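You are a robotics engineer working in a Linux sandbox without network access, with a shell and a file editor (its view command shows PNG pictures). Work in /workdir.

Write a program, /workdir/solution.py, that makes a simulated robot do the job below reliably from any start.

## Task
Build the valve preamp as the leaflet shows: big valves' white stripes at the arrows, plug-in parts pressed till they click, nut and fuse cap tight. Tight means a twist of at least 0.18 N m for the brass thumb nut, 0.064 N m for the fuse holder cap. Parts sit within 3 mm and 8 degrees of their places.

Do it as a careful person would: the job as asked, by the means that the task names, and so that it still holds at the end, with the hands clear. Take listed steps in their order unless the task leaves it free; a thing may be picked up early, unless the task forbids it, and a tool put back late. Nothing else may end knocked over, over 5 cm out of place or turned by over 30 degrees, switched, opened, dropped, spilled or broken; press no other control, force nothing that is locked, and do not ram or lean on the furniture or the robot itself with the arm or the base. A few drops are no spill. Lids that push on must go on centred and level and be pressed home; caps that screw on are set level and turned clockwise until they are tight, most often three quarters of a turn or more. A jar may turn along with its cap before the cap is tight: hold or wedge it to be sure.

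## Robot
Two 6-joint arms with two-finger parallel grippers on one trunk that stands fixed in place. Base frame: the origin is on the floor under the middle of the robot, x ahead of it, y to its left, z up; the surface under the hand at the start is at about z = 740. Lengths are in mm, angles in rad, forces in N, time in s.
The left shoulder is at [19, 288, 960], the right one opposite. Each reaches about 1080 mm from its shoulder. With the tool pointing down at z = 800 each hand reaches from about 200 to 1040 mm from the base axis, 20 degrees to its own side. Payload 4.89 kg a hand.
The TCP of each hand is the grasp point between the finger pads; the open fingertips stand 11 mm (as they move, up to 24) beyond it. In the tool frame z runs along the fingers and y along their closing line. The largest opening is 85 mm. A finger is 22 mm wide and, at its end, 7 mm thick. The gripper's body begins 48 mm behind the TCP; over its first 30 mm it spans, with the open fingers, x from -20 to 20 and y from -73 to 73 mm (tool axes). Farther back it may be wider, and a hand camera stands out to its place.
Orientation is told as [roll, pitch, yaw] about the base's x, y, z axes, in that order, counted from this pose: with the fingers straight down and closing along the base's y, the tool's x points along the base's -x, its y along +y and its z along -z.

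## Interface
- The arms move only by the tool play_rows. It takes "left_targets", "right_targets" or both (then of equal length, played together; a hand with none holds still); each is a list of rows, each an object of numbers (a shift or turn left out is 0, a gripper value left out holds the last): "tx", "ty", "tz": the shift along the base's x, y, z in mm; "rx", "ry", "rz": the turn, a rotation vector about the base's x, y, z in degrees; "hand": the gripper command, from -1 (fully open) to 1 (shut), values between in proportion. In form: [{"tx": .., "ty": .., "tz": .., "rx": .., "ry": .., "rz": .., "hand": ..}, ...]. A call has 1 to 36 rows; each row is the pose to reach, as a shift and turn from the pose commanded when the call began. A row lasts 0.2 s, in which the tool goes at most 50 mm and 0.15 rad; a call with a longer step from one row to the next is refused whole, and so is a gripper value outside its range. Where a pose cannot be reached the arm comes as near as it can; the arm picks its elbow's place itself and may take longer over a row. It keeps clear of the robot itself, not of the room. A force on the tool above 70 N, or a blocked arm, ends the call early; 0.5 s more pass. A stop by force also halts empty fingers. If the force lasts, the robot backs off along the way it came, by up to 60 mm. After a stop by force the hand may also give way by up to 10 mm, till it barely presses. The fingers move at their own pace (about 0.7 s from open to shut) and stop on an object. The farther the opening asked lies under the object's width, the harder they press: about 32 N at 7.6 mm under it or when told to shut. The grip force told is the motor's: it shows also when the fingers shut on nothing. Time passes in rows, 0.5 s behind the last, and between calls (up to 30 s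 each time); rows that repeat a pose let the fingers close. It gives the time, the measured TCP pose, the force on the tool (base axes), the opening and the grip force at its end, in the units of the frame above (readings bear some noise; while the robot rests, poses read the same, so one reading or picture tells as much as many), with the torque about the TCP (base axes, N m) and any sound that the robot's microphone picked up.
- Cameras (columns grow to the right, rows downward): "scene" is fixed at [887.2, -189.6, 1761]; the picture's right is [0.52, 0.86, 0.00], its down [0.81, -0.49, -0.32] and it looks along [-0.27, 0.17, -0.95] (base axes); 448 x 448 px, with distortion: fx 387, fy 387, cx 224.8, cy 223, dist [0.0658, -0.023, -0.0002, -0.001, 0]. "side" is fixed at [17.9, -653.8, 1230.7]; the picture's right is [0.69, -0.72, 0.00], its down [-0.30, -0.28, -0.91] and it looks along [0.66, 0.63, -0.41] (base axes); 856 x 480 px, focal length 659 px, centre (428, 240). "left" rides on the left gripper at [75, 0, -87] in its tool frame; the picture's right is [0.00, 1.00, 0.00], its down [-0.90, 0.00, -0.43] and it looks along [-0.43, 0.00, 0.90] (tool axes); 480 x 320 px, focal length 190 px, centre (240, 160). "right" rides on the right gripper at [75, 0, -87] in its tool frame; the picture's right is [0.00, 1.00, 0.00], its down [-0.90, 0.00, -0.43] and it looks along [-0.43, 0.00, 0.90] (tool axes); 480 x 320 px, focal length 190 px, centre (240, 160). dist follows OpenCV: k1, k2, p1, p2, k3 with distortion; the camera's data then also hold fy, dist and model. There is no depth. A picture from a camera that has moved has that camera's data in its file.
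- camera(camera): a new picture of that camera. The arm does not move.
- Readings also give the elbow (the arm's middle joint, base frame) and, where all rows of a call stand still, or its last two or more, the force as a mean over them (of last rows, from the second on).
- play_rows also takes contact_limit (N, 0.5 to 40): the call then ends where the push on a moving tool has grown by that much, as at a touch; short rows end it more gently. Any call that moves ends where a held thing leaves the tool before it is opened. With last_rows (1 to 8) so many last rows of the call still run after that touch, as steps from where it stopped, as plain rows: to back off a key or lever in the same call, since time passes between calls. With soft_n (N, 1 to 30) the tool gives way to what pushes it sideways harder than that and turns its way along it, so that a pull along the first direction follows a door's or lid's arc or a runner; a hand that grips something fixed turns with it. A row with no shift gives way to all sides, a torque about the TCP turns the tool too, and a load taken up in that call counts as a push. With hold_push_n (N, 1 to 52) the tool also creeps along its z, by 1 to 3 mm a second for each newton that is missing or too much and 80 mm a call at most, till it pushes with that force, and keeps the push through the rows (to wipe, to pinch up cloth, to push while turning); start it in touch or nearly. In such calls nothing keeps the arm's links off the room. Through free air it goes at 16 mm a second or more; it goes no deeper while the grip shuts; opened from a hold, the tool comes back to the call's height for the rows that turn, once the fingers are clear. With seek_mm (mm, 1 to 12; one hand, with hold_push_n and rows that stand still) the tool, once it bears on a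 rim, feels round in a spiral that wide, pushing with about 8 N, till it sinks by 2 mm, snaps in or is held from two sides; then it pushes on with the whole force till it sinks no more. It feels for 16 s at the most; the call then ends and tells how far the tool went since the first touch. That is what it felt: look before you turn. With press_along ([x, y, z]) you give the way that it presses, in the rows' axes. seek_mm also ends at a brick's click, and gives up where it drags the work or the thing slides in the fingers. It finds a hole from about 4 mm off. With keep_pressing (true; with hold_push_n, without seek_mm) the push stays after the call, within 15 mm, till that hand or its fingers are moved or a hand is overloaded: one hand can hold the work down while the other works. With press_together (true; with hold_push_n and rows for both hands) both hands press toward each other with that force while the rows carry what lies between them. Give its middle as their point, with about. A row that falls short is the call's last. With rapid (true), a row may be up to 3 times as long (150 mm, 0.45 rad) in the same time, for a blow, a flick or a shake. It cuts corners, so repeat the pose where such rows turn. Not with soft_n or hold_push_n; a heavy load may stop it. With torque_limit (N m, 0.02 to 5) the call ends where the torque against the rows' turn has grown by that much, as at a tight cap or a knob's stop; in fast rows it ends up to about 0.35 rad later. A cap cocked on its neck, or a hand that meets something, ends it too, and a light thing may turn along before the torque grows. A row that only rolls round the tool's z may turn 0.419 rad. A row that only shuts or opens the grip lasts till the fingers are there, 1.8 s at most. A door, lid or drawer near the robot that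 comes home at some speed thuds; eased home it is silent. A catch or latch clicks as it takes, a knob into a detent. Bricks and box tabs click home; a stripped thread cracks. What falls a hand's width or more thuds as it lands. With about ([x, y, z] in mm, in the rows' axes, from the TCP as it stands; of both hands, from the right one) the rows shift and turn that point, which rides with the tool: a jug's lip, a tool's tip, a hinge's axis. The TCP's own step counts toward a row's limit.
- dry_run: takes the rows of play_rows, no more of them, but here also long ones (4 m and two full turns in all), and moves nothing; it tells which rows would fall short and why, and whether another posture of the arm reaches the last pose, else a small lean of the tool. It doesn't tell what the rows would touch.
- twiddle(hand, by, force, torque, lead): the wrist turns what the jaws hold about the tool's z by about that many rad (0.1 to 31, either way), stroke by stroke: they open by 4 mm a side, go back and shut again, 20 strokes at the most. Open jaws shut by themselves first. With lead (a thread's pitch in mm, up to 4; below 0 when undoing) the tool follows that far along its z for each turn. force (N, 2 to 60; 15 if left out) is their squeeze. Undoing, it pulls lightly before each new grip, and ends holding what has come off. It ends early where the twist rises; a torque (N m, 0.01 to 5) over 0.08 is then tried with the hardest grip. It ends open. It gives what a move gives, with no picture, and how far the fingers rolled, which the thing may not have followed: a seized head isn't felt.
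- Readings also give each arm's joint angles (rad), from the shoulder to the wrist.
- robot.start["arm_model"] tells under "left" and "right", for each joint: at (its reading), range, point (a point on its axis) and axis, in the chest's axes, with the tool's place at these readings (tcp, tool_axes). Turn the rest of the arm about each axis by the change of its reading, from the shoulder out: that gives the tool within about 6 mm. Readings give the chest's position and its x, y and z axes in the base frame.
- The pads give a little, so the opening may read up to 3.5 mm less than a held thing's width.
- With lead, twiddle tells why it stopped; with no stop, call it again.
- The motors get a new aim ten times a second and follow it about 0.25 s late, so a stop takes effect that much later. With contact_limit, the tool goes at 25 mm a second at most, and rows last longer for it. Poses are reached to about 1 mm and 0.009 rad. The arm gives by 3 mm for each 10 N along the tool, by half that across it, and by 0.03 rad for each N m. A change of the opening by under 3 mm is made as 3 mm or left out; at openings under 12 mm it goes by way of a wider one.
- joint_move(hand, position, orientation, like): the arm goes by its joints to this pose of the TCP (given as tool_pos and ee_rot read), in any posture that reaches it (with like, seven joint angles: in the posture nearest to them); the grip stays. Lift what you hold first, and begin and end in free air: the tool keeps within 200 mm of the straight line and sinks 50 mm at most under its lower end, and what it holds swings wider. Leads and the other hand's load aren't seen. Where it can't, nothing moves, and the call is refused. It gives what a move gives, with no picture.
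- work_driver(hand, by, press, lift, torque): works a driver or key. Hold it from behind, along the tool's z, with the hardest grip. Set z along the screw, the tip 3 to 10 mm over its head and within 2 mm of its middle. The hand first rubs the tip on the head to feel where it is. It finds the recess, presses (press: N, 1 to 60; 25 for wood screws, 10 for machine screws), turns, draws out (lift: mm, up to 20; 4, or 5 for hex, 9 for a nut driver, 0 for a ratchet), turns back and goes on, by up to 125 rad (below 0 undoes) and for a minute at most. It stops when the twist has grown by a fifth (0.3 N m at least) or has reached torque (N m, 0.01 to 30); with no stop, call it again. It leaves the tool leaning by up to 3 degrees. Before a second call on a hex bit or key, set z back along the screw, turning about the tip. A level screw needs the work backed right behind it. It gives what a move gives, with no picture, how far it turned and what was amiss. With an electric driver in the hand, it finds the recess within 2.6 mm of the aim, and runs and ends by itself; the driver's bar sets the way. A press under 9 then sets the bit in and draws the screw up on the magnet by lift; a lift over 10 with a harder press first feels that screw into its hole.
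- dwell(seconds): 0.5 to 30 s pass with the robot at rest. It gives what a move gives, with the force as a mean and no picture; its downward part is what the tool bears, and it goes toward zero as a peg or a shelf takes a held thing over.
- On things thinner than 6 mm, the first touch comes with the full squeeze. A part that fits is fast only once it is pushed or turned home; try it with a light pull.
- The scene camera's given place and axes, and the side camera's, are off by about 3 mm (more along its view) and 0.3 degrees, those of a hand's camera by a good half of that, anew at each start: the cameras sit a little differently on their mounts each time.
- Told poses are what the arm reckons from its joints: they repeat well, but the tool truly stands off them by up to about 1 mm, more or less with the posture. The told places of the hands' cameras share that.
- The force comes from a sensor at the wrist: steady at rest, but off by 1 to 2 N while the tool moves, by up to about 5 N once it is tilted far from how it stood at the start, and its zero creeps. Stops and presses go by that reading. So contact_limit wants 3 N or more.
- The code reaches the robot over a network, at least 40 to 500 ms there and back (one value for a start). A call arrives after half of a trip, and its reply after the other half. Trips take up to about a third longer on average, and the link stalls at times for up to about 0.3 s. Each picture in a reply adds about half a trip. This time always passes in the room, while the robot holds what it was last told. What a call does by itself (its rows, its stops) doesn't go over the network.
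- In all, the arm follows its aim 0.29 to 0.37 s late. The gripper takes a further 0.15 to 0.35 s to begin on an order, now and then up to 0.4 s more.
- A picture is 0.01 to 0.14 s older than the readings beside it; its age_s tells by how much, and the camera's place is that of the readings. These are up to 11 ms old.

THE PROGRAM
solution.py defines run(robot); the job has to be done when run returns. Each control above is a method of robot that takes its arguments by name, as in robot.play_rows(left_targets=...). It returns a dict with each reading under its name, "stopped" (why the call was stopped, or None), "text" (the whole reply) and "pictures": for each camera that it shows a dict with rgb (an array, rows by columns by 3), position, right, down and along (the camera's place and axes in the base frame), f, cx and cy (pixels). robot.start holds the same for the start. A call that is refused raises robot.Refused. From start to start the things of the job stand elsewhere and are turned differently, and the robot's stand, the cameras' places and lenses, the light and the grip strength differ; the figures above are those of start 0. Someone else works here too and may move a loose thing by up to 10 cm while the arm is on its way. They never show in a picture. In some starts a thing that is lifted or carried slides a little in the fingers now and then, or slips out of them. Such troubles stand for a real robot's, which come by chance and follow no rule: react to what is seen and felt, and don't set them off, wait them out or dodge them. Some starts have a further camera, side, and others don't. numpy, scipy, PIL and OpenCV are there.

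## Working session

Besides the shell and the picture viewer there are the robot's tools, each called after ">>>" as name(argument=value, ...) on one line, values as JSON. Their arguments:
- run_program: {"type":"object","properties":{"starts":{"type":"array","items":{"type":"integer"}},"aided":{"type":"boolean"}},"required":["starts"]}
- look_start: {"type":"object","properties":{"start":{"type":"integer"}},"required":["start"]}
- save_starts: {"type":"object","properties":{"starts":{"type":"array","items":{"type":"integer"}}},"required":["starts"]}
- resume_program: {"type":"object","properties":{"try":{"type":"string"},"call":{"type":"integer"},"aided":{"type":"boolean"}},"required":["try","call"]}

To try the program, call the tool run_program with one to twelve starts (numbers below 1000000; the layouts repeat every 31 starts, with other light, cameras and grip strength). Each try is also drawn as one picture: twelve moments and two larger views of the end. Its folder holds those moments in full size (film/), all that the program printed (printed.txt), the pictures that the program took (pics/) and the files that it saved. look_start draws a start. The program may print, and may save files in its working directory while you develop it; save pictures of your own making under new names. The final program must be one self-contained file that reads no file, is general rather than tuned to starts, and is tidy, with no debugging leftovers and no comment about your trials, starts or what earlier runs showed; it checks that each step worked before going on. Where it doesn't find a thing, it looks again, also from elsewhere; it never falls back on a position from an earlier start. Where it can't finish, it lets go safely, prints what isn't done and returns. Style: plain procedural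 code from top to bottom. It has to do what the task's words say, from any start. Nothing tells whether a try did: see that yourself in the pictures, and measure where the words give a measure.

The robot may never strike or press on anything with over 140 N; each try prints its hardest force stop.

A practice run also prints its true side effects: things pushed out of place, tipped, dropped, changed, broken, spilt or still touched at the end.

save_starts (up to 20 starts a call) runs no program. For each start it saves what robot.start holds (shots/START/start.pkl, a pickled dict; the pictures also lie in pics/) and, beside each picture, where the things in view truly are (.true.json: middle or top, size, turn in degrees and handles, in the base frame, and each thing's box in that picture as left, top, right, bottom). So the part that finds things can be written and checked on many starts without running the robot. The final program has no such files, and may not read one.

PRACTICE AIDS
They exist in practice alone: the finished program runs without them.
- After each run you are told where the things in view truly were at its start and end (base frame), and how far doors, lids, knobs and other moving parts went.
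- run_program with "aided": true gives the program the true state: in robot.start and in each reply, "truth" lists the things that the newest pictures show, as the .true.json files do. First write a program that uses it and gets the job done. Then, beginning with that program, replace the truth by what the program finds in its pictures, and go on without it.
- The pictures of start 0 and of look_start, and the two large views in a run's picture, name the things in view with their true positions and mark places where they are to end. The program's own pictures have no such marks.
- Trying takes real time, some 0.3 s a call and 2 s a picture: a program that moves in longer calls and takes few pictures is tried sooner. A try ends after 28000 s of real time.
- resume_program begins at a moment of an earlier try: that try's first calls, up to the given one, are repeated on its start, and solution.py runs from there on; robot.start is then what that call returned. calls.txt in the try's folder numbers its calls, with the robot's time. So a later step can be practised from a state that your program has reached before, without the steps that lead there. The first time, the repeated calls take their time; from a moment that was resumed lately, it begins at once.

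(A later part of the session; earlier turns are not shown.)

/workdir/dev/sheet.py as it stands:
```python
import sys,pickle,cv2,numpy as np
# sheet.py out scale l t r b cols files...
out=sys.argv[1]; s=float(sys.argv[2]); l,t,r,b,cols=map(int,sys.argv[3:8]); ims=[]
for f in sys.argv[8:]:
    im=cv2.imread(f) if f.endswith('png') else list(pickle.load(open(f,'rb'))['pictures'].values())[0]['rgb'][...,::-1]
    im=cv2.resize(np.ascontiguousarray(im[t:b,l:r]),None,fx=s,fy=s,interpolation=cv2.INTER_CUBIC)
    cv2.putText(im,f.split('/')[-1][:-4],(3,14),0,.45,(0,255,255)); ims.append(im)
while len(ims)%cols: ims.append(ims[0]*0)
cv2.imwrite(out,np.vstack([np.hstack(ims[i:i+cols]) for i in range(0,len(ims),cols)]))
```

>>> run_program(starts=[66,67,68,69,70,71,72,75,77,80,81,85], aided=true)

```text
start 66: the program ran to its end; ended at 70 s after 71 calls; force stops 0; side effects: none; picture: runs/011_start66/film.png
truly, at the start (base frame, mm): preamp chassis middle [567.0, 88.0, 800.0], turned -91.0 degrees; rubber transformer pad middle [644.0, 307.0, 763.0], turned -91.0 degrees; ring transformer middle [356.0, 122.0, 762.0], turned -15.0 degrees; steel clamp disc middle [646.0, 407.0, 764.0], turned -91.0 degrees; cartridge fuse middle [428.0, 179.0, 765.0], turned -91.0 degrees; brass thumb nut middle [464.0, 367.0, 755.0], turned -118.0 degrees; rectifier valve middle [669.0, -131.0, 768.0], turned 162.0 degrees; output valve middle [723.0, -60.0, 755.0], turned 149.0 degrees; output valve middle [667.0, -291.0, 764.0], turned -24.0 degrees; small input valve middle [599.0, -100.0, 777.0], turned -150.0 degrees; valve shield middle [561.0, -287.0, 780.0], turned -87.0 degrees; small input valve middle [493.0, -176.0, 777.0], turned 34.0 degrees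; valve shield middle [415.0, -120.0, 780.0], turned -131.0 degrees; filter capacitor middle [734.0, 180.0, 752.0], turned 90.0 degrees; filter capacitor middle [441.0, 235.0, 771.0], turned 137.0 degrees; fuse holder cap middle [427.0, 99.0, 761.0], turned -91.0 degrees
truly, at the end (base frame, mm): preamp chassis middle [567.0, 88.0, 800.0], turned -91.0 degrees; rubber transformer pad middle [644.0, 307.0, 763.0], turned -91.0 degrees; ring transformer middle [356.0, 122.0, 762.0], turned -15.0 degrees; steel clamp disc middle [646.0, 407.0, 764.0], turned -91.0 degrees; cartridge fuse middle [428.0, 179.0, 765.0], turned -91.0 degrees; brass thumb nut middle [464.0, 367.0, 755.0], turned -118.0 degrees; rectifier valve middle [669.0, -131.0, 768.0], turned 162.0 degrees; output valve middle [723.0, -60.0, 755.0], turned 149.0 degrees; output valve middle [667.0, -291.0, 764.0], turned -24.0 degrees; small input valve middle [599.0, -100.0, 777.0], turned -150.0 degrees; valve shield middle [561.0, -287.0, 780.0], turned -87.0 degrees; small input valve middle [493.0, -176.0, 777.0], turned 34.0 degrees; valve shield middle [415.0, -120.0, 780.0], turned -131.0 degrees; filter capacitor middle [734.0, 180.0, 752.0], turned 90.0 degrees; filter capacitor middle [441.0, 235.0, 771.0], turned 137.0 degrees; fuse holder cap middle [427.0, 99.0, 761.0], turned -91.0 degrees

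start 67: the program ran to its end; ended at 83 s after 71 calls; force stops 0; side effects: none; picture: runs/011_start67/film.png
truly, at the start (base frame, mm): preamp chassis middle [469.0, -59.0, 800.0], turned -91.0 degrees; rubber transformer pad middle [546.0, 160.0, 763.0], turned -91.0 degrees; ring transformer middle [363.0, 186.0, 764.0], turned 109.0 degrees; steel clamp disc middle [547.0, 260.0, 764.0], turned -91.0 degrees; cartridge fuse middle [330.0, 32.0, 765.0], turned -91.0 degrees; brass thumb nut middle [485.0, 239.0, 755.0], turned -46.0 degrees; rectifier valve middle [542.0, -387.0, 768.0], turned -94.0 degrees; output valve middle [537.0, -274.0, 795.0], turned -121.0 degrees; output valve middle [468.0, -420.0, 764.0], turned 165.0 degrees; small input valve middle [414.0, -245.0, 777.0], turned 161.0 degrees; valve shield middle [635.0, -429.0, 755.0], turned -87.0 degrees; small input valve middle [352.0, -375.0, 777.0], turned 110.0 degrees; valve shield middle [629.0, -282.0, 754.0], turned 89.0 degrees; filter capacitor middle [283.0, 131.0, 771.0], turned 149.0 degrees; filter capacitor middle [536.0, 351.0, 771.0], turned 61.0 degrees; fuse holder cap middle [274.0, -41.0, 761.0], turned 26.0 degrees
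truly, at the end (base frame, mm): preamp chassis middle [469.0, -59.0, 800.0], turned -91.0 degrees; rubber transformer pad middle [546.0, 160.0, 763.0], turned -91.0 degrees; ring transformer middle [363.0, 186.0, 764.0], turned 109.0 degrees; steel clamp disc middle [547.0, 260.0, 764.0], turned -91.0 degrees; cartridge fuse middle [330.0, 32.0, 765.0], turned -91.0 degrees; brass thumb nut middle [485.0, 239.0, 755.0], turned -46.0 degrees; rectifier valve middle [542.0, -387.0, 768.0], turned -94.0 degrees; output valve middle [537.0, -274.0, 795.0], turned -121.0 degrees; output valve middle [468.0, -420.0, 764.0], turned 165.0 degrees; small input valve middle [414.0, -245.0, 777.0], turned 161.0 degrees; valve shield middle [635.0, -429.0, 755.0], turned -87.0 degrees; small input valve middle [352.0, -375.0, 777.0], turned 110.0 degrees; valve shield middle [629.0, -282.0, 754.0], turned 89.0 degrees; filter capacitor middle [283.0, 131.0, 771.0], turned 149.0 degrees; filter capacitor middle [536.0, 351.0, 771.0], turned 61.0 degrees; fuse holder cap middle [274.0, -41.0, 761.0], turned 26.0 degrees

start 68: the program ran to its end; ended at 63 s after 71 calls; force stops 0; side effects: none; picture: runs/011_start68/film.png
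truly, at the start (base frame, mm): preamp chassis middle [461.0, 6.0, 800.0], turned -90.0 degrees; rubber transformer pad middle [538.0, 226.0, 763.0], turned -90.0 degrees; ring transformer middle [290.0, 316.0, 764.0], turned 162.0 degrees; steel clamp disc middle [538.0, 326.0, 764.0], turned -90.0 degrees; cartridge fuse middle [322.0, 97.0, 765.0], turned -90.0 degrees; brass thumb nut middle [377.0, 300.0, 755.0], turned -94.0 degrees; rectifier valve middle [614.0, -278.0, 762.0], turned -122.0 degrees; output valve middle [479.0, -216.0, 764.0], turned 19.0 degrees; output valve middle [582.0, -354.0, 764.0], turned 58.0 degrees; small input valve middle [392.0, -214.0, 777.0], turned -21.0 degrees; valve shield middle [549.0, -411.0, 780.0], turned -103.0 degrees; small input valve middle [435.0, -249.0, 777.0], turned -113.0 degrees; valve shield middle [457.0, -401.0, 780.0], turned -121.0 degrees; filter capacitor middle [265.0, 245.0, 771.0], turned -102.0 degrees; filter capacitor middle [335.0, 55.0, 771.0], turned -30.0 degrees; fuse holder cap middle [281.0, 50.0, 761.0], turned -73.0 degrees
truly, at the end (base frame, mm): preamp chassis middle [461.0, 6.0, 800.0], turned -90.0 degrees; rubber transformer pad middle [538.0, 226.0, 763.0], turned -90.0 degrees; ring transformer middle [290.0, 316.0, 764.0], turned 162.0 degrees; steel clamp disc middle [538.0, 326.0, 764.0], turned -90.0 degrees; cartridge fuse middle [322.0, 97.0, 765.0], turned -90.0 degrees; brass thumb nut middle [377.0, 300.0, 755.0], turned -94.0 degrees; rectifier valve middle [614.0, -278.0, 762.0], turned -122.0 degrees; output valve middle [479.0, -216.0, 764.0], turned 19.0 degrees; output valve middle [582.0, -354.0, 764.0], turned 58.0 degrees; small input valve middle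 [392.0, -214.0, 777.0], turned -21.0 degrees; valve shield middle [549.0, -411.0, 780.0], turned -103.0 degrees; small input valve middle [435.0, -249.0, 777.0], turned -113.0 degrees; valve shield middle [457.0, -401.0, 780.0], turned -121.0 degrees; filter capacitor middle [265.0, 245.0, 771.0], turned -102.0 degrees; filter capacitor middle [335.0, 55.0, 771.0], turned -30.0 degrees; fuse holder cap middle [281.0, 50.0, 761.0], turned -73.0 degrees

start 69: the program ran to its end; ended at 63 s after 71 calls; force stops 0; side effects: none; picture: runs/011_start69/film.png
truly, at the start (base frame, mm): preamp chassis middle [567.0, 35.0, 800.0], turned -91.0 degrees; rubber transformer pad middle [646.0, 253.0, 763.0], turned -91.0 degrees; ring transformer middle [373.0, 80.0, 764.0], turned 1.0 degrees; steel clamp disc middle [648.0, 353.0, 764.0], turned -91.0 degrees; cartridge fuse middle [429.0, 127.0, 765.0], turned -91.0 degrees; brass thumb nut middle [487.0, 313.0, 755.0], turned 85.0 degrees; rectifier valve middle [738.0, -282.0, 760.0], turned 142.0 degrees; output valve middle [633.0, -182.0, 795.0], turned -121.0 degrees; output valve middle [734.0, -365.0, 755.0], turned 35.0 degrees; small input valve middle [526.0, -198.0, 777.0], turned -69.0 degrees; valve shield middle [448.0, -153.0, 780.0], turned -55.0 degrees; small input valve middle [588.0, -255.0, 777.0], turned 168.0 degrees; valve shield middle [403.0, -78.0, 780.0], turned -40.0 degrees; filter capacitor middle [436.0, 396.0, 771.0], turned -109.0 degrees; filter capacitor middle [425.0, 328.0, 771.0], turned 92.0 degrees; fuse holder cap middle [339.0, 23.0, 751.0], turned -91.0 degrees
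truly, at the end (base frame, mm): preamp chassis middle [567.0, 35.0, 800.0], turned -91.0 degrees; rubber transformer pad middle [646.0, 253.0, 763.0], turned -91.0 degrees; ring transformer middle [373.0, 80.0, 764.0], turned 1.0 degrees; steel clamp disc middle [648.0, 353.0, 764.0], turned -91.0 degrees; cartridge fuse middle [429.0, 127.0, 765.0], turned -91.0 degrees; brass thumb nut middle [487.0, 313.0, 755.0], turned 85.0 degrees; rectifier valve middle [743.0, -285.0, 760.0], turned 141.0 degrees; output valve middle [633.0, -182.0, 795.0], turned -121.0 degrees; output valve middle [734.0, -365.0, 755.0], turned 35.0 degrees; small input valve middle [526.0, -198.0, 777.0], turned -69.0 degrees; valve shield middle [448.0, -153.0, 780.0], turned -55.0 degrees; small input valve middle [588.0, -255.0, 777.0], turned 168.0 degrees; valve shield middle [403.0, -78.0, 780.0], turned -40.0 degrees; filter capacitor middle [436.0, 396.0, 771.0], turned -109.0 degrees; filter capacitor middle [425.0, 328.0, 771.0], turned 92.0 degrees; fuse holder cap middle [339.0, 23.0, 751.0], turned -91.0 degrees

start 70: the program ran to its end; ended at 62 s after 71 calls; force stops 0; side effects: none; picture: runs/011_start70/film.png
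truly, at the start (base frame, mm): preamp chassis middle [470.0, -57.0, 800.0], turned -91.0 degrees; rubber transformer pad middle [549.0, 161.0, 763.0], turned -91.0 degrees; ring transformer middle [468.0, 347.0, 764.0], turned -143.0 degrees; steel clamp disc middle [551.0, 261.0, 764.0], turned -91.0 degrees; cartridge fuse middle [331.0, 35.0, 765.0], turned -91.0 degrees; brass thumb nut middle [363.0, 313.0, 755.0], turned 86.0 degrees; rectifier valve middle [589.0, -335.0, 769.0], turned 5.0 degrees; output valve middle [474.0, -256.0, 764.0], turned -144.0 degrees; output valve middle [491.0, -407.0, 764.0], turned -16.0 degrees; small input valve middle [433.0, -305.0, 777.0], turned 77.0 degrees; valve shield middle [306.0, -343.0, 780.0], turned -109.0 degrees; small input valve middle [401.0, -385.0, 777.0], turned 139.0 degrees; valve shield middle [591.0, -412.0, 780.0], turned 22.0 degrees; filter capacitor middle [236.0, 101.0, 752.0], turned 90.0 degrees; filter capacitor middle [352.0, 186.0, 771.0], turned 92.0 degrees; fuse holder cap middle [250.0, -74.0, 751.0], turned -80.0 degrees
truly, at the end (base frame, mm): preamp chassis middle [470.0, -57.0, 800.0], turned -91.0 degrees; rubber transformer pad middle [549.0, 161.0, 763.0], turned -91.0 degrees; ring transformer middle [468.0, 347.0, 764.0], turned -143.0 degrees; steel clamp disc middle [551.0, 261.0, 764.0], turned -91.0 degrees; cartridge fuse middle [331.0, 35.0, 765.0], turned -91.0 degrees; brass thumb nut middle [363.0, 313.0, 755.0], turned 86.0 degrees; rectifier valve middle [589.0, -335.0, 769.0], turned 5.0 degrees; output valve middle [474.0, -256.0, 764.0], turned -144.0 degrees; output valve middle [491.0, -407.0, 764.0], turned -16.0 degrees; small input valve middle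 [433.0, -305.0, 777.0], turned 77.0 degrees; valve shield middle [306.0, -343.0, 780.0], turned -109.0 degrees; small input valve middle [401.0, -385.0, 777.0], turned 139.0 degrees; valve shield middle [591.0, -412.0, 780.0], turned 22.0 degrees; filter capacitor middle [236.0, 101.0, 752.0], turned 90.0 degrees; filter capacitor middle [352.0, 186.0, 771.0], turned 92.0 degrees; fuse holder cap middle [250.0, -74.0, 751.0], turned -80.0 degrees

start 71: the program ran to its end; ended at 67 s after 71 calls; force stops 0; side effects: none; picture: runs/011_start71/film.png
truly, at the start (base frame, mm): preamp chassis middle [515.0, -60.0, 800.0], turned -90.0 degrees; rubber transformer pad middle [590.0, 160.0, 763.0], turned -90.0 degrees; ring transformer middle [324.0, 160.0, 764.0], turned 41.0 degrees; steel clamp disc middle [590.0, 260.0, 764.0], turned -90.0 degrees; cartridge fuse middle [375.0, 30.0, 765.0], turned -90.0 degrees; brass thumb nut middle [437.0, 316.0, 755.0], turned 0.0 degrees; rectifier valve middle [585.0, -350.0, 802.0], turned -50.0 degrees; output valve middle [748.0, -332.0, 755.0], turned -12.0 degrees; output valve middle [646.0, -416.0, 763.0], turned -110.0 degrees; small input valve middle [505.0, -252.0, 777.0], turned 119.0 degrees; valve shield middle [318.0, -254.0, 780.0], turned 4.0 degrees; small input valve middle [512.0, -369.0, 777.0], turned -76.0 degrees; valve shield middle [334.0, -75.0, 780.0], turned 173.0 degrees; filter capacitor middle [516.0, 285.0, 771.0], turned 71.0 degrees; filter capacitor middle [644.0, 129.0, 771.0], turned 101.0 degrees; fuse holder cap middle [346.0, -30.0, 761.0], turned 136.0 degrees
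truly, at the end (base frame, mm): preamp chassis middle [515.0, -60.0, 800.0], turned -90.0 degrees; rubber transformer pad middle [590.0, 160.0, 763.0], turned -90.0 degrees; ring transformer middle [324.0, 160.0, 764.0], turned 41.0 degrees; steel clamp disc middle [590.0, 260.0, 764.0], turned -90.0 degrees; cartridge fuse middle [375.0, 30.0, 765.0], turned -90.0 degrees; brass thumb nut middle [437.0, 316.0, 755.0], turned 0.0 degrees; rectifier valve middle [585.0, -350.0, 802.0], turned -50.0 degrees; output valve middle [748.0, -332.0, 755.0], turned -12.0 degrees; output valve middle [646.0, -416.0, 763.0], turned -110.0 degrees; small input valve middle [505.0, -252.0, 777.0], turned 119.0 degrees; valve shield middle [318.0, -254.0, 780.0], turned 4.0 degrees; small input valve middle [512.0, -369.0, 777.0], turned -76.0 degrees; valve shield middle [334.0, -75.0, 780.0], turned 173.0 degrees; filter capacitor middle [516.0, 285.0, 771.0], turned 71.0 degrees; filter capacitor middle [644.0, 129.0, 771.0], turned 101.0 degrees; fuse holder cap middle [346.0, -30.0, 761.0], turned 136.0 degrees

start 72: the program ran to its end; ended at 72 s after 71 calls; force stops 0; side effects: none; picture: runs/011_start72/film.png
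truly, at the start (base frame, mm): preamp chassis middle [512.0, 67.0, 800.0], turned -94.0 degrees; rubber transformer pad middle [540.0, 310.0, 763.0], turned -90.0 degrees; ring transformer middle [259.0, 109.0, 763.0], turned -109.0 degrees; steel clamp disc middle [540.0, 410.0, 764.0], turned -90.0 degrees; cartridge fuse middle [325.0, 180.0, 765.0], turned -90.0 degrees; brass thumb nut middle [409.0, 450.0, 755.0], turned -59.0 degrees; rectifier valve middle [570.0, -190.0, 768.0], turned 38.0 degrees; output valve middle [612.0, -132.0, 761.0], turned -92.0 degrees; output valve middle [601.0, -258.0, 785.0], turned 98.0 degrees; small input valve middle [487.0, -170.0, 777.0], turned -113.0 degrees; valve shield middle [414.0, -239.0, 780.0], turned 164.0 degrees; small input valve middle [475.0, -234.0, 777.0], turned -72.0 degrees; valve shield middle [300.0, 9.0, 780.0], turned -70.0 degrees; filter capacitor middle [360.0, 173.0, 771.0], turned 66.0 degrees; filter capacitor middle [286.0, 430.0, 771.0], turned -131.0 degrees; fuse holder cap middle [372.0, 94.0, 761.0], turned 3.0 degrees
truly, at the end (base frame, mm): preamp chassis middle [512.0, 67.0, 800.0], turned -94.0 degrees; rubber transformer pad middle [540.0, 310.0, 763.0], turned -90.0 degrees; ring transformer middle [259.0, 109.0, 763.0], turned -109.0 degrees; steel clamp disc middle [540.0, 410.0, 764.0], turned -90.0 degrees; cartridge fuse middle [325.0, 180.0, 765.0], turned -90.0 degrees; brass thumb nut middle [409.0, 450.0, 755.0], turned -59.0 degrees; rectifier valve middle [570.0, -190.0, 768.0], turned 38.0 degrees; output valve middle [612.0, -132.0, 761.0], turned -92.0 degrees; output valve middle [601.0, -258.0, 785.0], turned 98.0 degrees; small input valve middle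 [487.0, -170.0, 777.0], turned -113.0 degrees; valve shield middle [414.0, -239.0, 780.0], turned 164.0 degrees; small input valve middle [475.0, -234.0, 777.0], turned -72.0 degrees; valve shield middle [300.0, 9.0, 780.0], turned -70.0 degrees; filter capacitor middle [360.0, 173.0, 771.0], turned 66.0 degrees; filter capacitor middle [286.0, 430.0, 771.0], turned -131.0 degrees; fuse holder cap middle [372.0, 94.0, 761.0], turned 3.0 degrees

start 75: the program ran to its end; ended at 71 s after 71 calls; force stops 0; side effects: none; picture: runs/011_start75/film.png
truly, at the start (base frame, mm): preamp chassis middle [491.0, 56.0, 800.0], turned 97.0 degrees; rubber transformer pad middle [540.0, 260.0, 763.0], turned -90.0 degrees; ring transformer middle [497.0, 450.0, 764.0], turned 158.0 degrees; steel clamp disc middle [540.0, 360.0, 764.0], turned -90.0 degrees; cartridge fuse middle [325.0, 130.0, 765.0], turned -90.0 degrees; brass thumb nut middle [384.0, 392.0, 755.0], turned 43.0 degrees; rectifier valve middle [663.0, -261.0, 759.0], turned -26.0 degrees; output valve middle [605.0, -173.0, 785.0], turned -35.0 degrees; output valve middle [655.0, -336.0, 755.0], turned -143.0 degrees; small input valve middle [525.0, -211.0, 777.0], turned -1.0 degrees; valve shield middle [385.0, -360.0, 780.0], turned -167.0 degrees; small input valve middle [476.0, -236.0, 777.0], turned -120.0 degrees; valve shield middle [304.0, -150.0, 780.0], turned -73.0 degrees; filter capacitor middle [469.0, 276.0, 771.0], turned -34.0 degrees; filter capacitor middle [385.0, 440.0, 771.0], turned 173.0 degrees; fuse holder cap middle [328.0, 82.0, 761.0], turned 167.0 degrees
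truly, at the end (base frame, mm): preamp chassis middle [491.0, 56.0, 800.0], turned 97.0 degrees; rubber transformer pad middle [540.0, 260.0, 763.0], turned -90.0 degrees; ring transformer middle [497.0, 450.0, 764.0], turned 158.0 degrees; steel clamp disc middle [540.0, 360.0, 764.0], turned -90.0 degrees; cartridge fuse middle [325.0, 130.0, 765.0], turned -90.0 degrees; brass thumb nut middle [384.0, 392.0, 755.0], turned 43.0 degrees; rectifier valve middle [663.0, -261.0, 759.0], turned -26.0 degrees; output valve middle [605.0, -173.0, 785.0], turned -35.0 degrees; output valve middle [655.0, -336.0, 755.0], turned -143.0 degrees; small input valve middle [525.0, -211.0, 777.0], turned -1.0 degrees; valve shield middle [385.0, -360.0, 780.0], turned -167.0 degrees; small input valve middle [476.0, -236.0, 777.0], turned -120.0 degrees; valve shield middle [304.0, -150.0, 780.0], turned -73.0 degrees; filter capacitor middle [469.0, 276.0, 771.0], turned -34.0 degrees; filter capacitor middle [385.0, 440.0, 771.0], turned 173.0 degrees; fuse holder cap middle [328.0, 82.0, 761.0], turned 167.0 degrees

start 77: the program ran to its end; ended at 59 s after 71 calls; force stops 0; side effects: none; picture: runs/011_start77/film.png
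truly, at the start (base frame, mm): preamp chassis middle [465.0, -110.0, 800.0], turned -90.0 degrees; rubber transformer pad middle [540.0, 110.0, 763.0], turned -90.0 degrees; ring transformer middle [313.0, -104.0, 764.0], turned -98.0 degrees; steel clamp disc middle [540.0, 210.0, 764.0], turned -90.0 degrees; cartridge fuse middle [325.0, -20.0, 765.0], turned -90.0 degrees; brass thumb nut middle [467.0, 176.0, 755.0], turned 26.0 degrees; rectifier valve middle [535.0, -400.0, 802.0], turned -50.0 degrees; output valve middle [605.0, -358.0, 785.0], turned 19.0 degrees; output valve middle [476.0, -491.0, 764.0], turned -56.0 degrees; small input valve middle [407.0, -300.0, 777.0], turned 135.0 degrees; valve shield middle [330.0, -379.0, 780.0], turned -64.0 degrees; small input valve middle [428.0, -424.0, 777.0], turned 87.0 degrees; valve shield middle [322.0, -472.0, 780.0], turned 178.0 degrees; filter capacitor middle [450.0, 252.0, 771.0], turned 177.0 degrees; filter capacitor middle [322.0, 244.0, 771.0], turned 40.0 degrees; fuse holder cap middle [239.0, -120.0, 751.0], turned 79.0 degrees
truly, at the end (base frame, mm): preamp chassis middle [465.0, -110.0, 800.0], turned -90.0 degrees; rubber transformer pad middle [540.0, 110.0, 763.0], turned -90.0 degrees; ring transformer middle [313.0, -104.0, 764.0], turned -98.0 degrees; steel clamp disc middle [540.0, 210.0, 764.0], turned -90.0 degrees; cartridge fuse middle [325.0, -20.0, 765.0], turned -90.0 degrees; brass thumb nut middle [467.0, 176.0, 755.0], turned 26.0 degrees; rectifier valve middle [535.0, -400.0, 802.0], turned -50.0 degrees; output valve middle [605.0, -358.0, 785.0], turned 19.0 degrees; output valve middle [476.0, -491.0, 764.0], turned -56.0 degrees; small input valve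 middle [407.0, -300.0, 777.0], turned 135.0 degrees; valve shield middle [330.0, -379.0, 780.0], turned -64.0 degrees; small input valve middle [428.0, -424.0, 777.0], turned 87.0 degrees; valve shield middle [322.0, -472.0, 780.0], turned 178.0 degrees; filter capacitor middle [450.0, 252.0, 771.0], turned 177.0 degrees; filter capacitor middle [322.0, 244.0, 771.0], turned 40.0 degrees; fuse holder cap middle [239.0, -120.0, 751.0], turned 79.0 degrees

start 80: the program ran to its end; ended at 61 s after 71 calls; force stops 0; side effects: none; picture: runs/011_start80/film.png
truly, at the start (base frame, mm): preamp chassis middle [616.0, 59.0, 800.0], turned -90.0 degrees; rubber transformer pad middle [693.0, 278.0, 763.0], turned -90.0 degrees; ring transformer middle [407.0, 109.0, 762.0], turned 108.0 degrees; steel clamp disc middle [693.0, 378.0, 764.0], turned -90.0 degrees; cartridge fuse middle [477.0, 150.0, 765.0], turned -90.0 degrees; brass thumb nut middle [525.0, 444.0, 755.0], turned -168.0 degrees; rectifier valve middle [703.0, -198.0, 769.0], turned 92.0 degrees; output valve middle [675.0, -117.0, 764.0], turned -72.0 degrees; output valve middle [619.0, -307.0, 764.0], turned 11.0 degrees; small input valve middle [532.0, -150.0, 777.0], turned 9.0 degrees; valve shield middle [474.0, 21.0, 780.0], turned 167.0 degrees; small input valve middle [559.0, -208.0, 777.0], turned -167.0 degrees; valve shield middle [491.0, -301.0, 780.0], turned -88.0 degrees; filter capacitor middle [612.0, 315.0, 771.0], turned 59.0 degrees; filter capacitor middle [769.0, 233.0, 752.0], turned -91.0 degrees; fuse holder cap middle [476.0, 103.0, 761.0], turned 96.0 degrees
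truly, at the end (base frame, mm): preamp chassis middle [616.0, 59.0, 800.0], turned -90.0 degrees; rubber transformer pad middle [693.0, 278.0, 763.0], turned -90.0 degrees; ring transformer middle [407.0, 109.0, 762.0], turned 108.0 degrees; steel clamp disc middle [693.0, 378.0, 764.0], turned -90.0 degrees; cartridge fuse middle [477.0, 150.0, 765.0], turned -90.0 degrees; brass thumb nut middle [525.0, 444.0, 755.0], turned -168.0 degrees; rectifier valve middle [703.0, -198.0, 769.0], turned 92.0 degrees; output valve middle [675.0, -117.0, 764.0], turned -72.0 degrees; output valve middle [619.0, -307.0, 764.0], turned 11.0 degrees; small input valve middle [532.0, -150.0, 777.0], turned 9.0 degrees; valve shield middle [474.0, 21.0, 780.0], turned 167.0 degrees; small input valve middle [559.0, -208.0, 777.0], turned -167.0 degrees; valve shield middle [491.0, -301.0, 780.0], turned -88.0 degrees; filter capacitor middle [612.0, 315.0, 771.0], turned 59.0 degrees; filter capacitor middle [769.0, 233.0, 752.0], turned -91.0 degrees; fuse holder cap middle [476.0, 103.0, 761.0], turned 96.0 degrees

start 81: the program ran to its end; ended at 60 s after 71 calls; force stops 0; side effects: none; picture: runs/011_start81/film.png
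truly, at the start (base frame, mm): preamp chassis middle [616.0, 6.0, 800.0], turned 91.0 degrees; rubber transformer pad middle [640.0, 210.0, 763.0], turned -90.0 degrees; ring transformer middle [411.0, 373.0, 764.0], turned 117.0 degrees; steel clamp disc middle [640.0, 310.0, 764.0], turned -90.0 degrees; cartridge fuse middle [425.0, 80.0, 765.0], turned -90.0 degrees; brass thumb nut middle [502.0, 323.0, 755.0], turned -27.0 degrees; rectifier valve middle [635.0, -300.0, 802.0], turned -50.0 degrees; output valve middle [547.0, -167.0, 764.0], turned 103.0 degrees; output valve middle [574.0, -382.0, 764.0], turned -166.0 degrees; small input valve middle [465.0, -219.0, 777.0], turned 104.0 degrees; valve shield middle [396.0, -217.0, 780.0], turned -25.0 degrees; small input valve middle [485.0, -356.0, 759.0], turned -26.0 degrees; valve shield middle [430.0, -255.0, 764.0], turned -21.0 degrees; filter capacitor middle [451.0, 170.0, 771.0], turned 79.0 degrees; filter capacitor middle [371.0, 52.0, 771.0], turned 18.0 degrees; fuse holder cap middle [400.0, -28.0, 761.0], turned 135.0 degrees
truly, at the end (base frame, mm): preamp chassis middle [616.0, 6.0, 800.0], turned 91.0 degrees; rubber transformer pad middle [640.0, 210.0, 763.0], turned -90.0 degrees; ring transformer middle [411.0, 373.0, 764.0], turned 117.0 degrees; steel clamp disc middle [640.0, 310.0, 764.0], turned -90.0 degrees; cartridge fuse middle [425.0, 80.0, 765.0], turned -90.0 degrees; brass thumb nut middle [502.0, 323.0, 755.0], turned -27.0 degrees; rectifier valve middle [635.0, -300.0, 802.0], turned -50.0 degrees; output valve middle [547.0, -167.0, 764.0], turned 103.0 degrees; output valve middle [574.0, -382.0, 764.0], turned -166.0 degrees; small input valve middle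 [465.0, -219.0, 777.0], turned 104.0 degrees; valve shield middle [396.0, -217.0, 780.0], turned -25.0 degrees; small input valve middle [485.0, -356.0, 759.0], turned -26.0 degrees; valve shield middle [430.0, -255.0, 764.0], turned -21.0 degrees; filter capacitor middle [451.0, 170.0, 771.0], turned 79.0 degrees; filter capacitor middle [371.0, 52.0, 771.0], turned 18.0 degrees; fuse holder cap middle [400.0, -28.0, 761.0], turned 135.0 degrees

start 85: the program ran to its end; ended at 105 s after 98 calls; force stops 0; side effects: preamp valve2 broken; preamp valve0 is still touched; picture: runs/011_start85/film.png
truly, at the start (base frame, mm): preamp chassis middle [521.0, 96.0, 800.0], turned -91.0 degrees; rubber transformer pad middle [601.0, 314.0, 763.0], turned -91.0 degrees; ring transformer middle [519.0, 339.0, 764.0], turned 33.0 degrees; steel clamp disc middle [604.0, 414.0, 764.0], turned -91.0 degrees; cartridge fuse middle [383.0, 190.0, 765.0], turned -91.0 degrees; brass thumb nut middle [462.0, 501.0, 755.0], turned -78.0 degrees; rectifier valve middle [583.0, -195.0, 802.0], turned -51.0 degrees; output valve middle [650.0, -120.0, 785.0], turned 108.0 degrees; output valve middle [617.0, -311.0, 764.0], turned -58.0 degrees; small input valve middle [473.0, -105.0, 777.0], turned 113.0 degrees; valve shield middle [400.0, -90.0, 780.0], turned -4.0 degrees; small input valve middle [456.0, -173.0, 777.0], turned -82.0 degrees; valve shield middle [367.0, -205.0, 780.0], turned 51.0 degrees; filter capacitor middle [437.0, 391.0, 771.0], turned -112.0 degrees; filter capacitor middle [390.0, 425.0, 771.0], turned -69.0 degrees; fuse holder cap middle [334.0, 102.0, 761.0], turned -162.0 degrees
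truly, at the end (base frame, mm): preamp chassis middle [521.0, 96.0, 800.0], turned -91.0 degrees; rubber transformer pad middle [601.0, 315.0, 763.0], turned -92.0 degrees; ring transformer middle [520.0, 339.0, 764.0], turned 33.0 degrees; steel clamp disc middle [604.0, 414.0, 764.0], turned -91.0 degrees; cartridge fuse middle [383.0, 190.0, 765.0], turned -91.0 degrees; brass thumb nut middle [462.0, 501.0, 755.0], turned -76.0 degrees; rectifier valve middle [583.0, -195.0, 802.0], turned -51.0 degrees; output valve middle [650.0, -120.0, 785.0], turned 108.0 degrees; output valve middle [-7742.0, 732.0, -60001.0], turned 163.0 degrees; small input valve middle [473.0, -105.0, 777.0], turned 113.0 degrees; valve shield middle [400.0, -90.0, 780.0], turned -4.0 degrees; small input valve middle [456.0, -173.0, 777.0], turned -82.0 degrees; valve shield middle [367.0, -205.0, 780.0], turned 51.0 degrees; filter capacitor middle [437.0, 391.0, 771.0], turned -112.0 degrees; filter capacitor middle [390.0, 425.0, 771.0], turned -69.0 degrees; fuse holder cap middle [334.0, 102.0, 761.0], turned -162.0 degrees
```

```bash
cd /workdir; grep -E "TRUTH|heard|STOP" runs/011_start85/log.txt | cut -c1-140; for d in runs/011_start*; do grep -H -E "reach|STOP" $d/log.txt | cut -c1-260; done; grep -h "^bench" runs/011_start{75,81,72}/log.txt | cut -c1-90
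```

```text
TRUTH [([650.0, -120.0, 785.0], 108.0, 0), ([617.0, -311.0, 764.0], -58.0, 91)]
TRUTH [([650.0, -120.0, 785.0], 108.0, 0), ([627.0, -331.0, 763.0], -1.0, 96)]
77  _run_module_as_main/_run_code/run  t 72.1 real 121  ['heard: crash']
TRUTH [([650.0, -120.0, 785.0], 108.0, 0), ([-7742.0, 732.0, -60001.0], 163.0, 91)]
TRUTH [([650.0, -120.0, 785.0], 108.0, 0), ([-7742.0, 732.0, -60001.0], 163.0, 91)]
TRUTH [([650.0, -120.0, 785.0], 108.0, 0), ([-7742.0, 732.0, -60001.0], 163.0, 91)]
TRUTH [([650.0, -120.0, 785.0], 108.0, 0), ([-7742.0, 732.0, -60001.0], 163.0, 91)]
TRUTH [([650.0, -120.0, 785.0], 108.0, 0), ([-7742.0, 732.0, -60001.0], 163.0, 91)]
TRUTH [([650.0, -120.0, 785.0], 108.0, 0), ([-7742.0, 732.0, -60001.0], 163.0, 91)]
TRUTH [([650.0, -120.0, 785.0], 108.0, 0), ([-7742.0, 732.0, -60001.0], 163.0, 91)]
TRUTH [([650.0, -120.0, 785.0], 108.0, 0), ([-7742.0, 732.0, -60001.0], 163.0, 91)]
TRUTH [([650.0, -120.0, 785.0], 108.0, 0), ([-7742.0, 732.0, -60001.0], 163.0, 91)]
TRUTH [([650.0, -120.0, 785.0], 108.0, 0), ([-7742.0, 732.0, -60001.0], 163.0, 91)]
TRUTH [([650.0, -120.0, 785.0], 108.0, 0), ([-7742.0, 732.0, -60001.0], 163.0, 91)]
TRUTH [([650.0, -120.0, 785.0], 108.0, 0), ([-7742.0, 732.0, -60001.0], 163.0, 91)]
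TRUTH [([650.0, -120.0, 785.0], 108.0, 0), ([-7742.0, 732.0, -60001.0], 163.0, 91)]
bench [492.618  55.702 797.714   1.691] [431.618  41.702 749.     -1.571] {'left': array([
bench [615.039   5.74  797.311   1.585] [529.039  -8.26  749.     -1.571] {'left': array([
bench [512.256  65.624 798.063  -1.642] [431.256  91.624 749.     -1.571] {'left': array([
```

```bash
cd /workdir
python3 dev/sheet.py tmp/z.png 2.2 170 110 310 270 6 runs/008_start3/knob_{own,0,1,3}.pkl runs/006_start0/{rubb_b,ring_b,stee_b,bras_b,cart_b,fuse_b,filt_b,stee_d,bras_d,ring_d,fuse_d,cart_d,filt_d,rubb_d}.pkl
```

```text
(no output)
```

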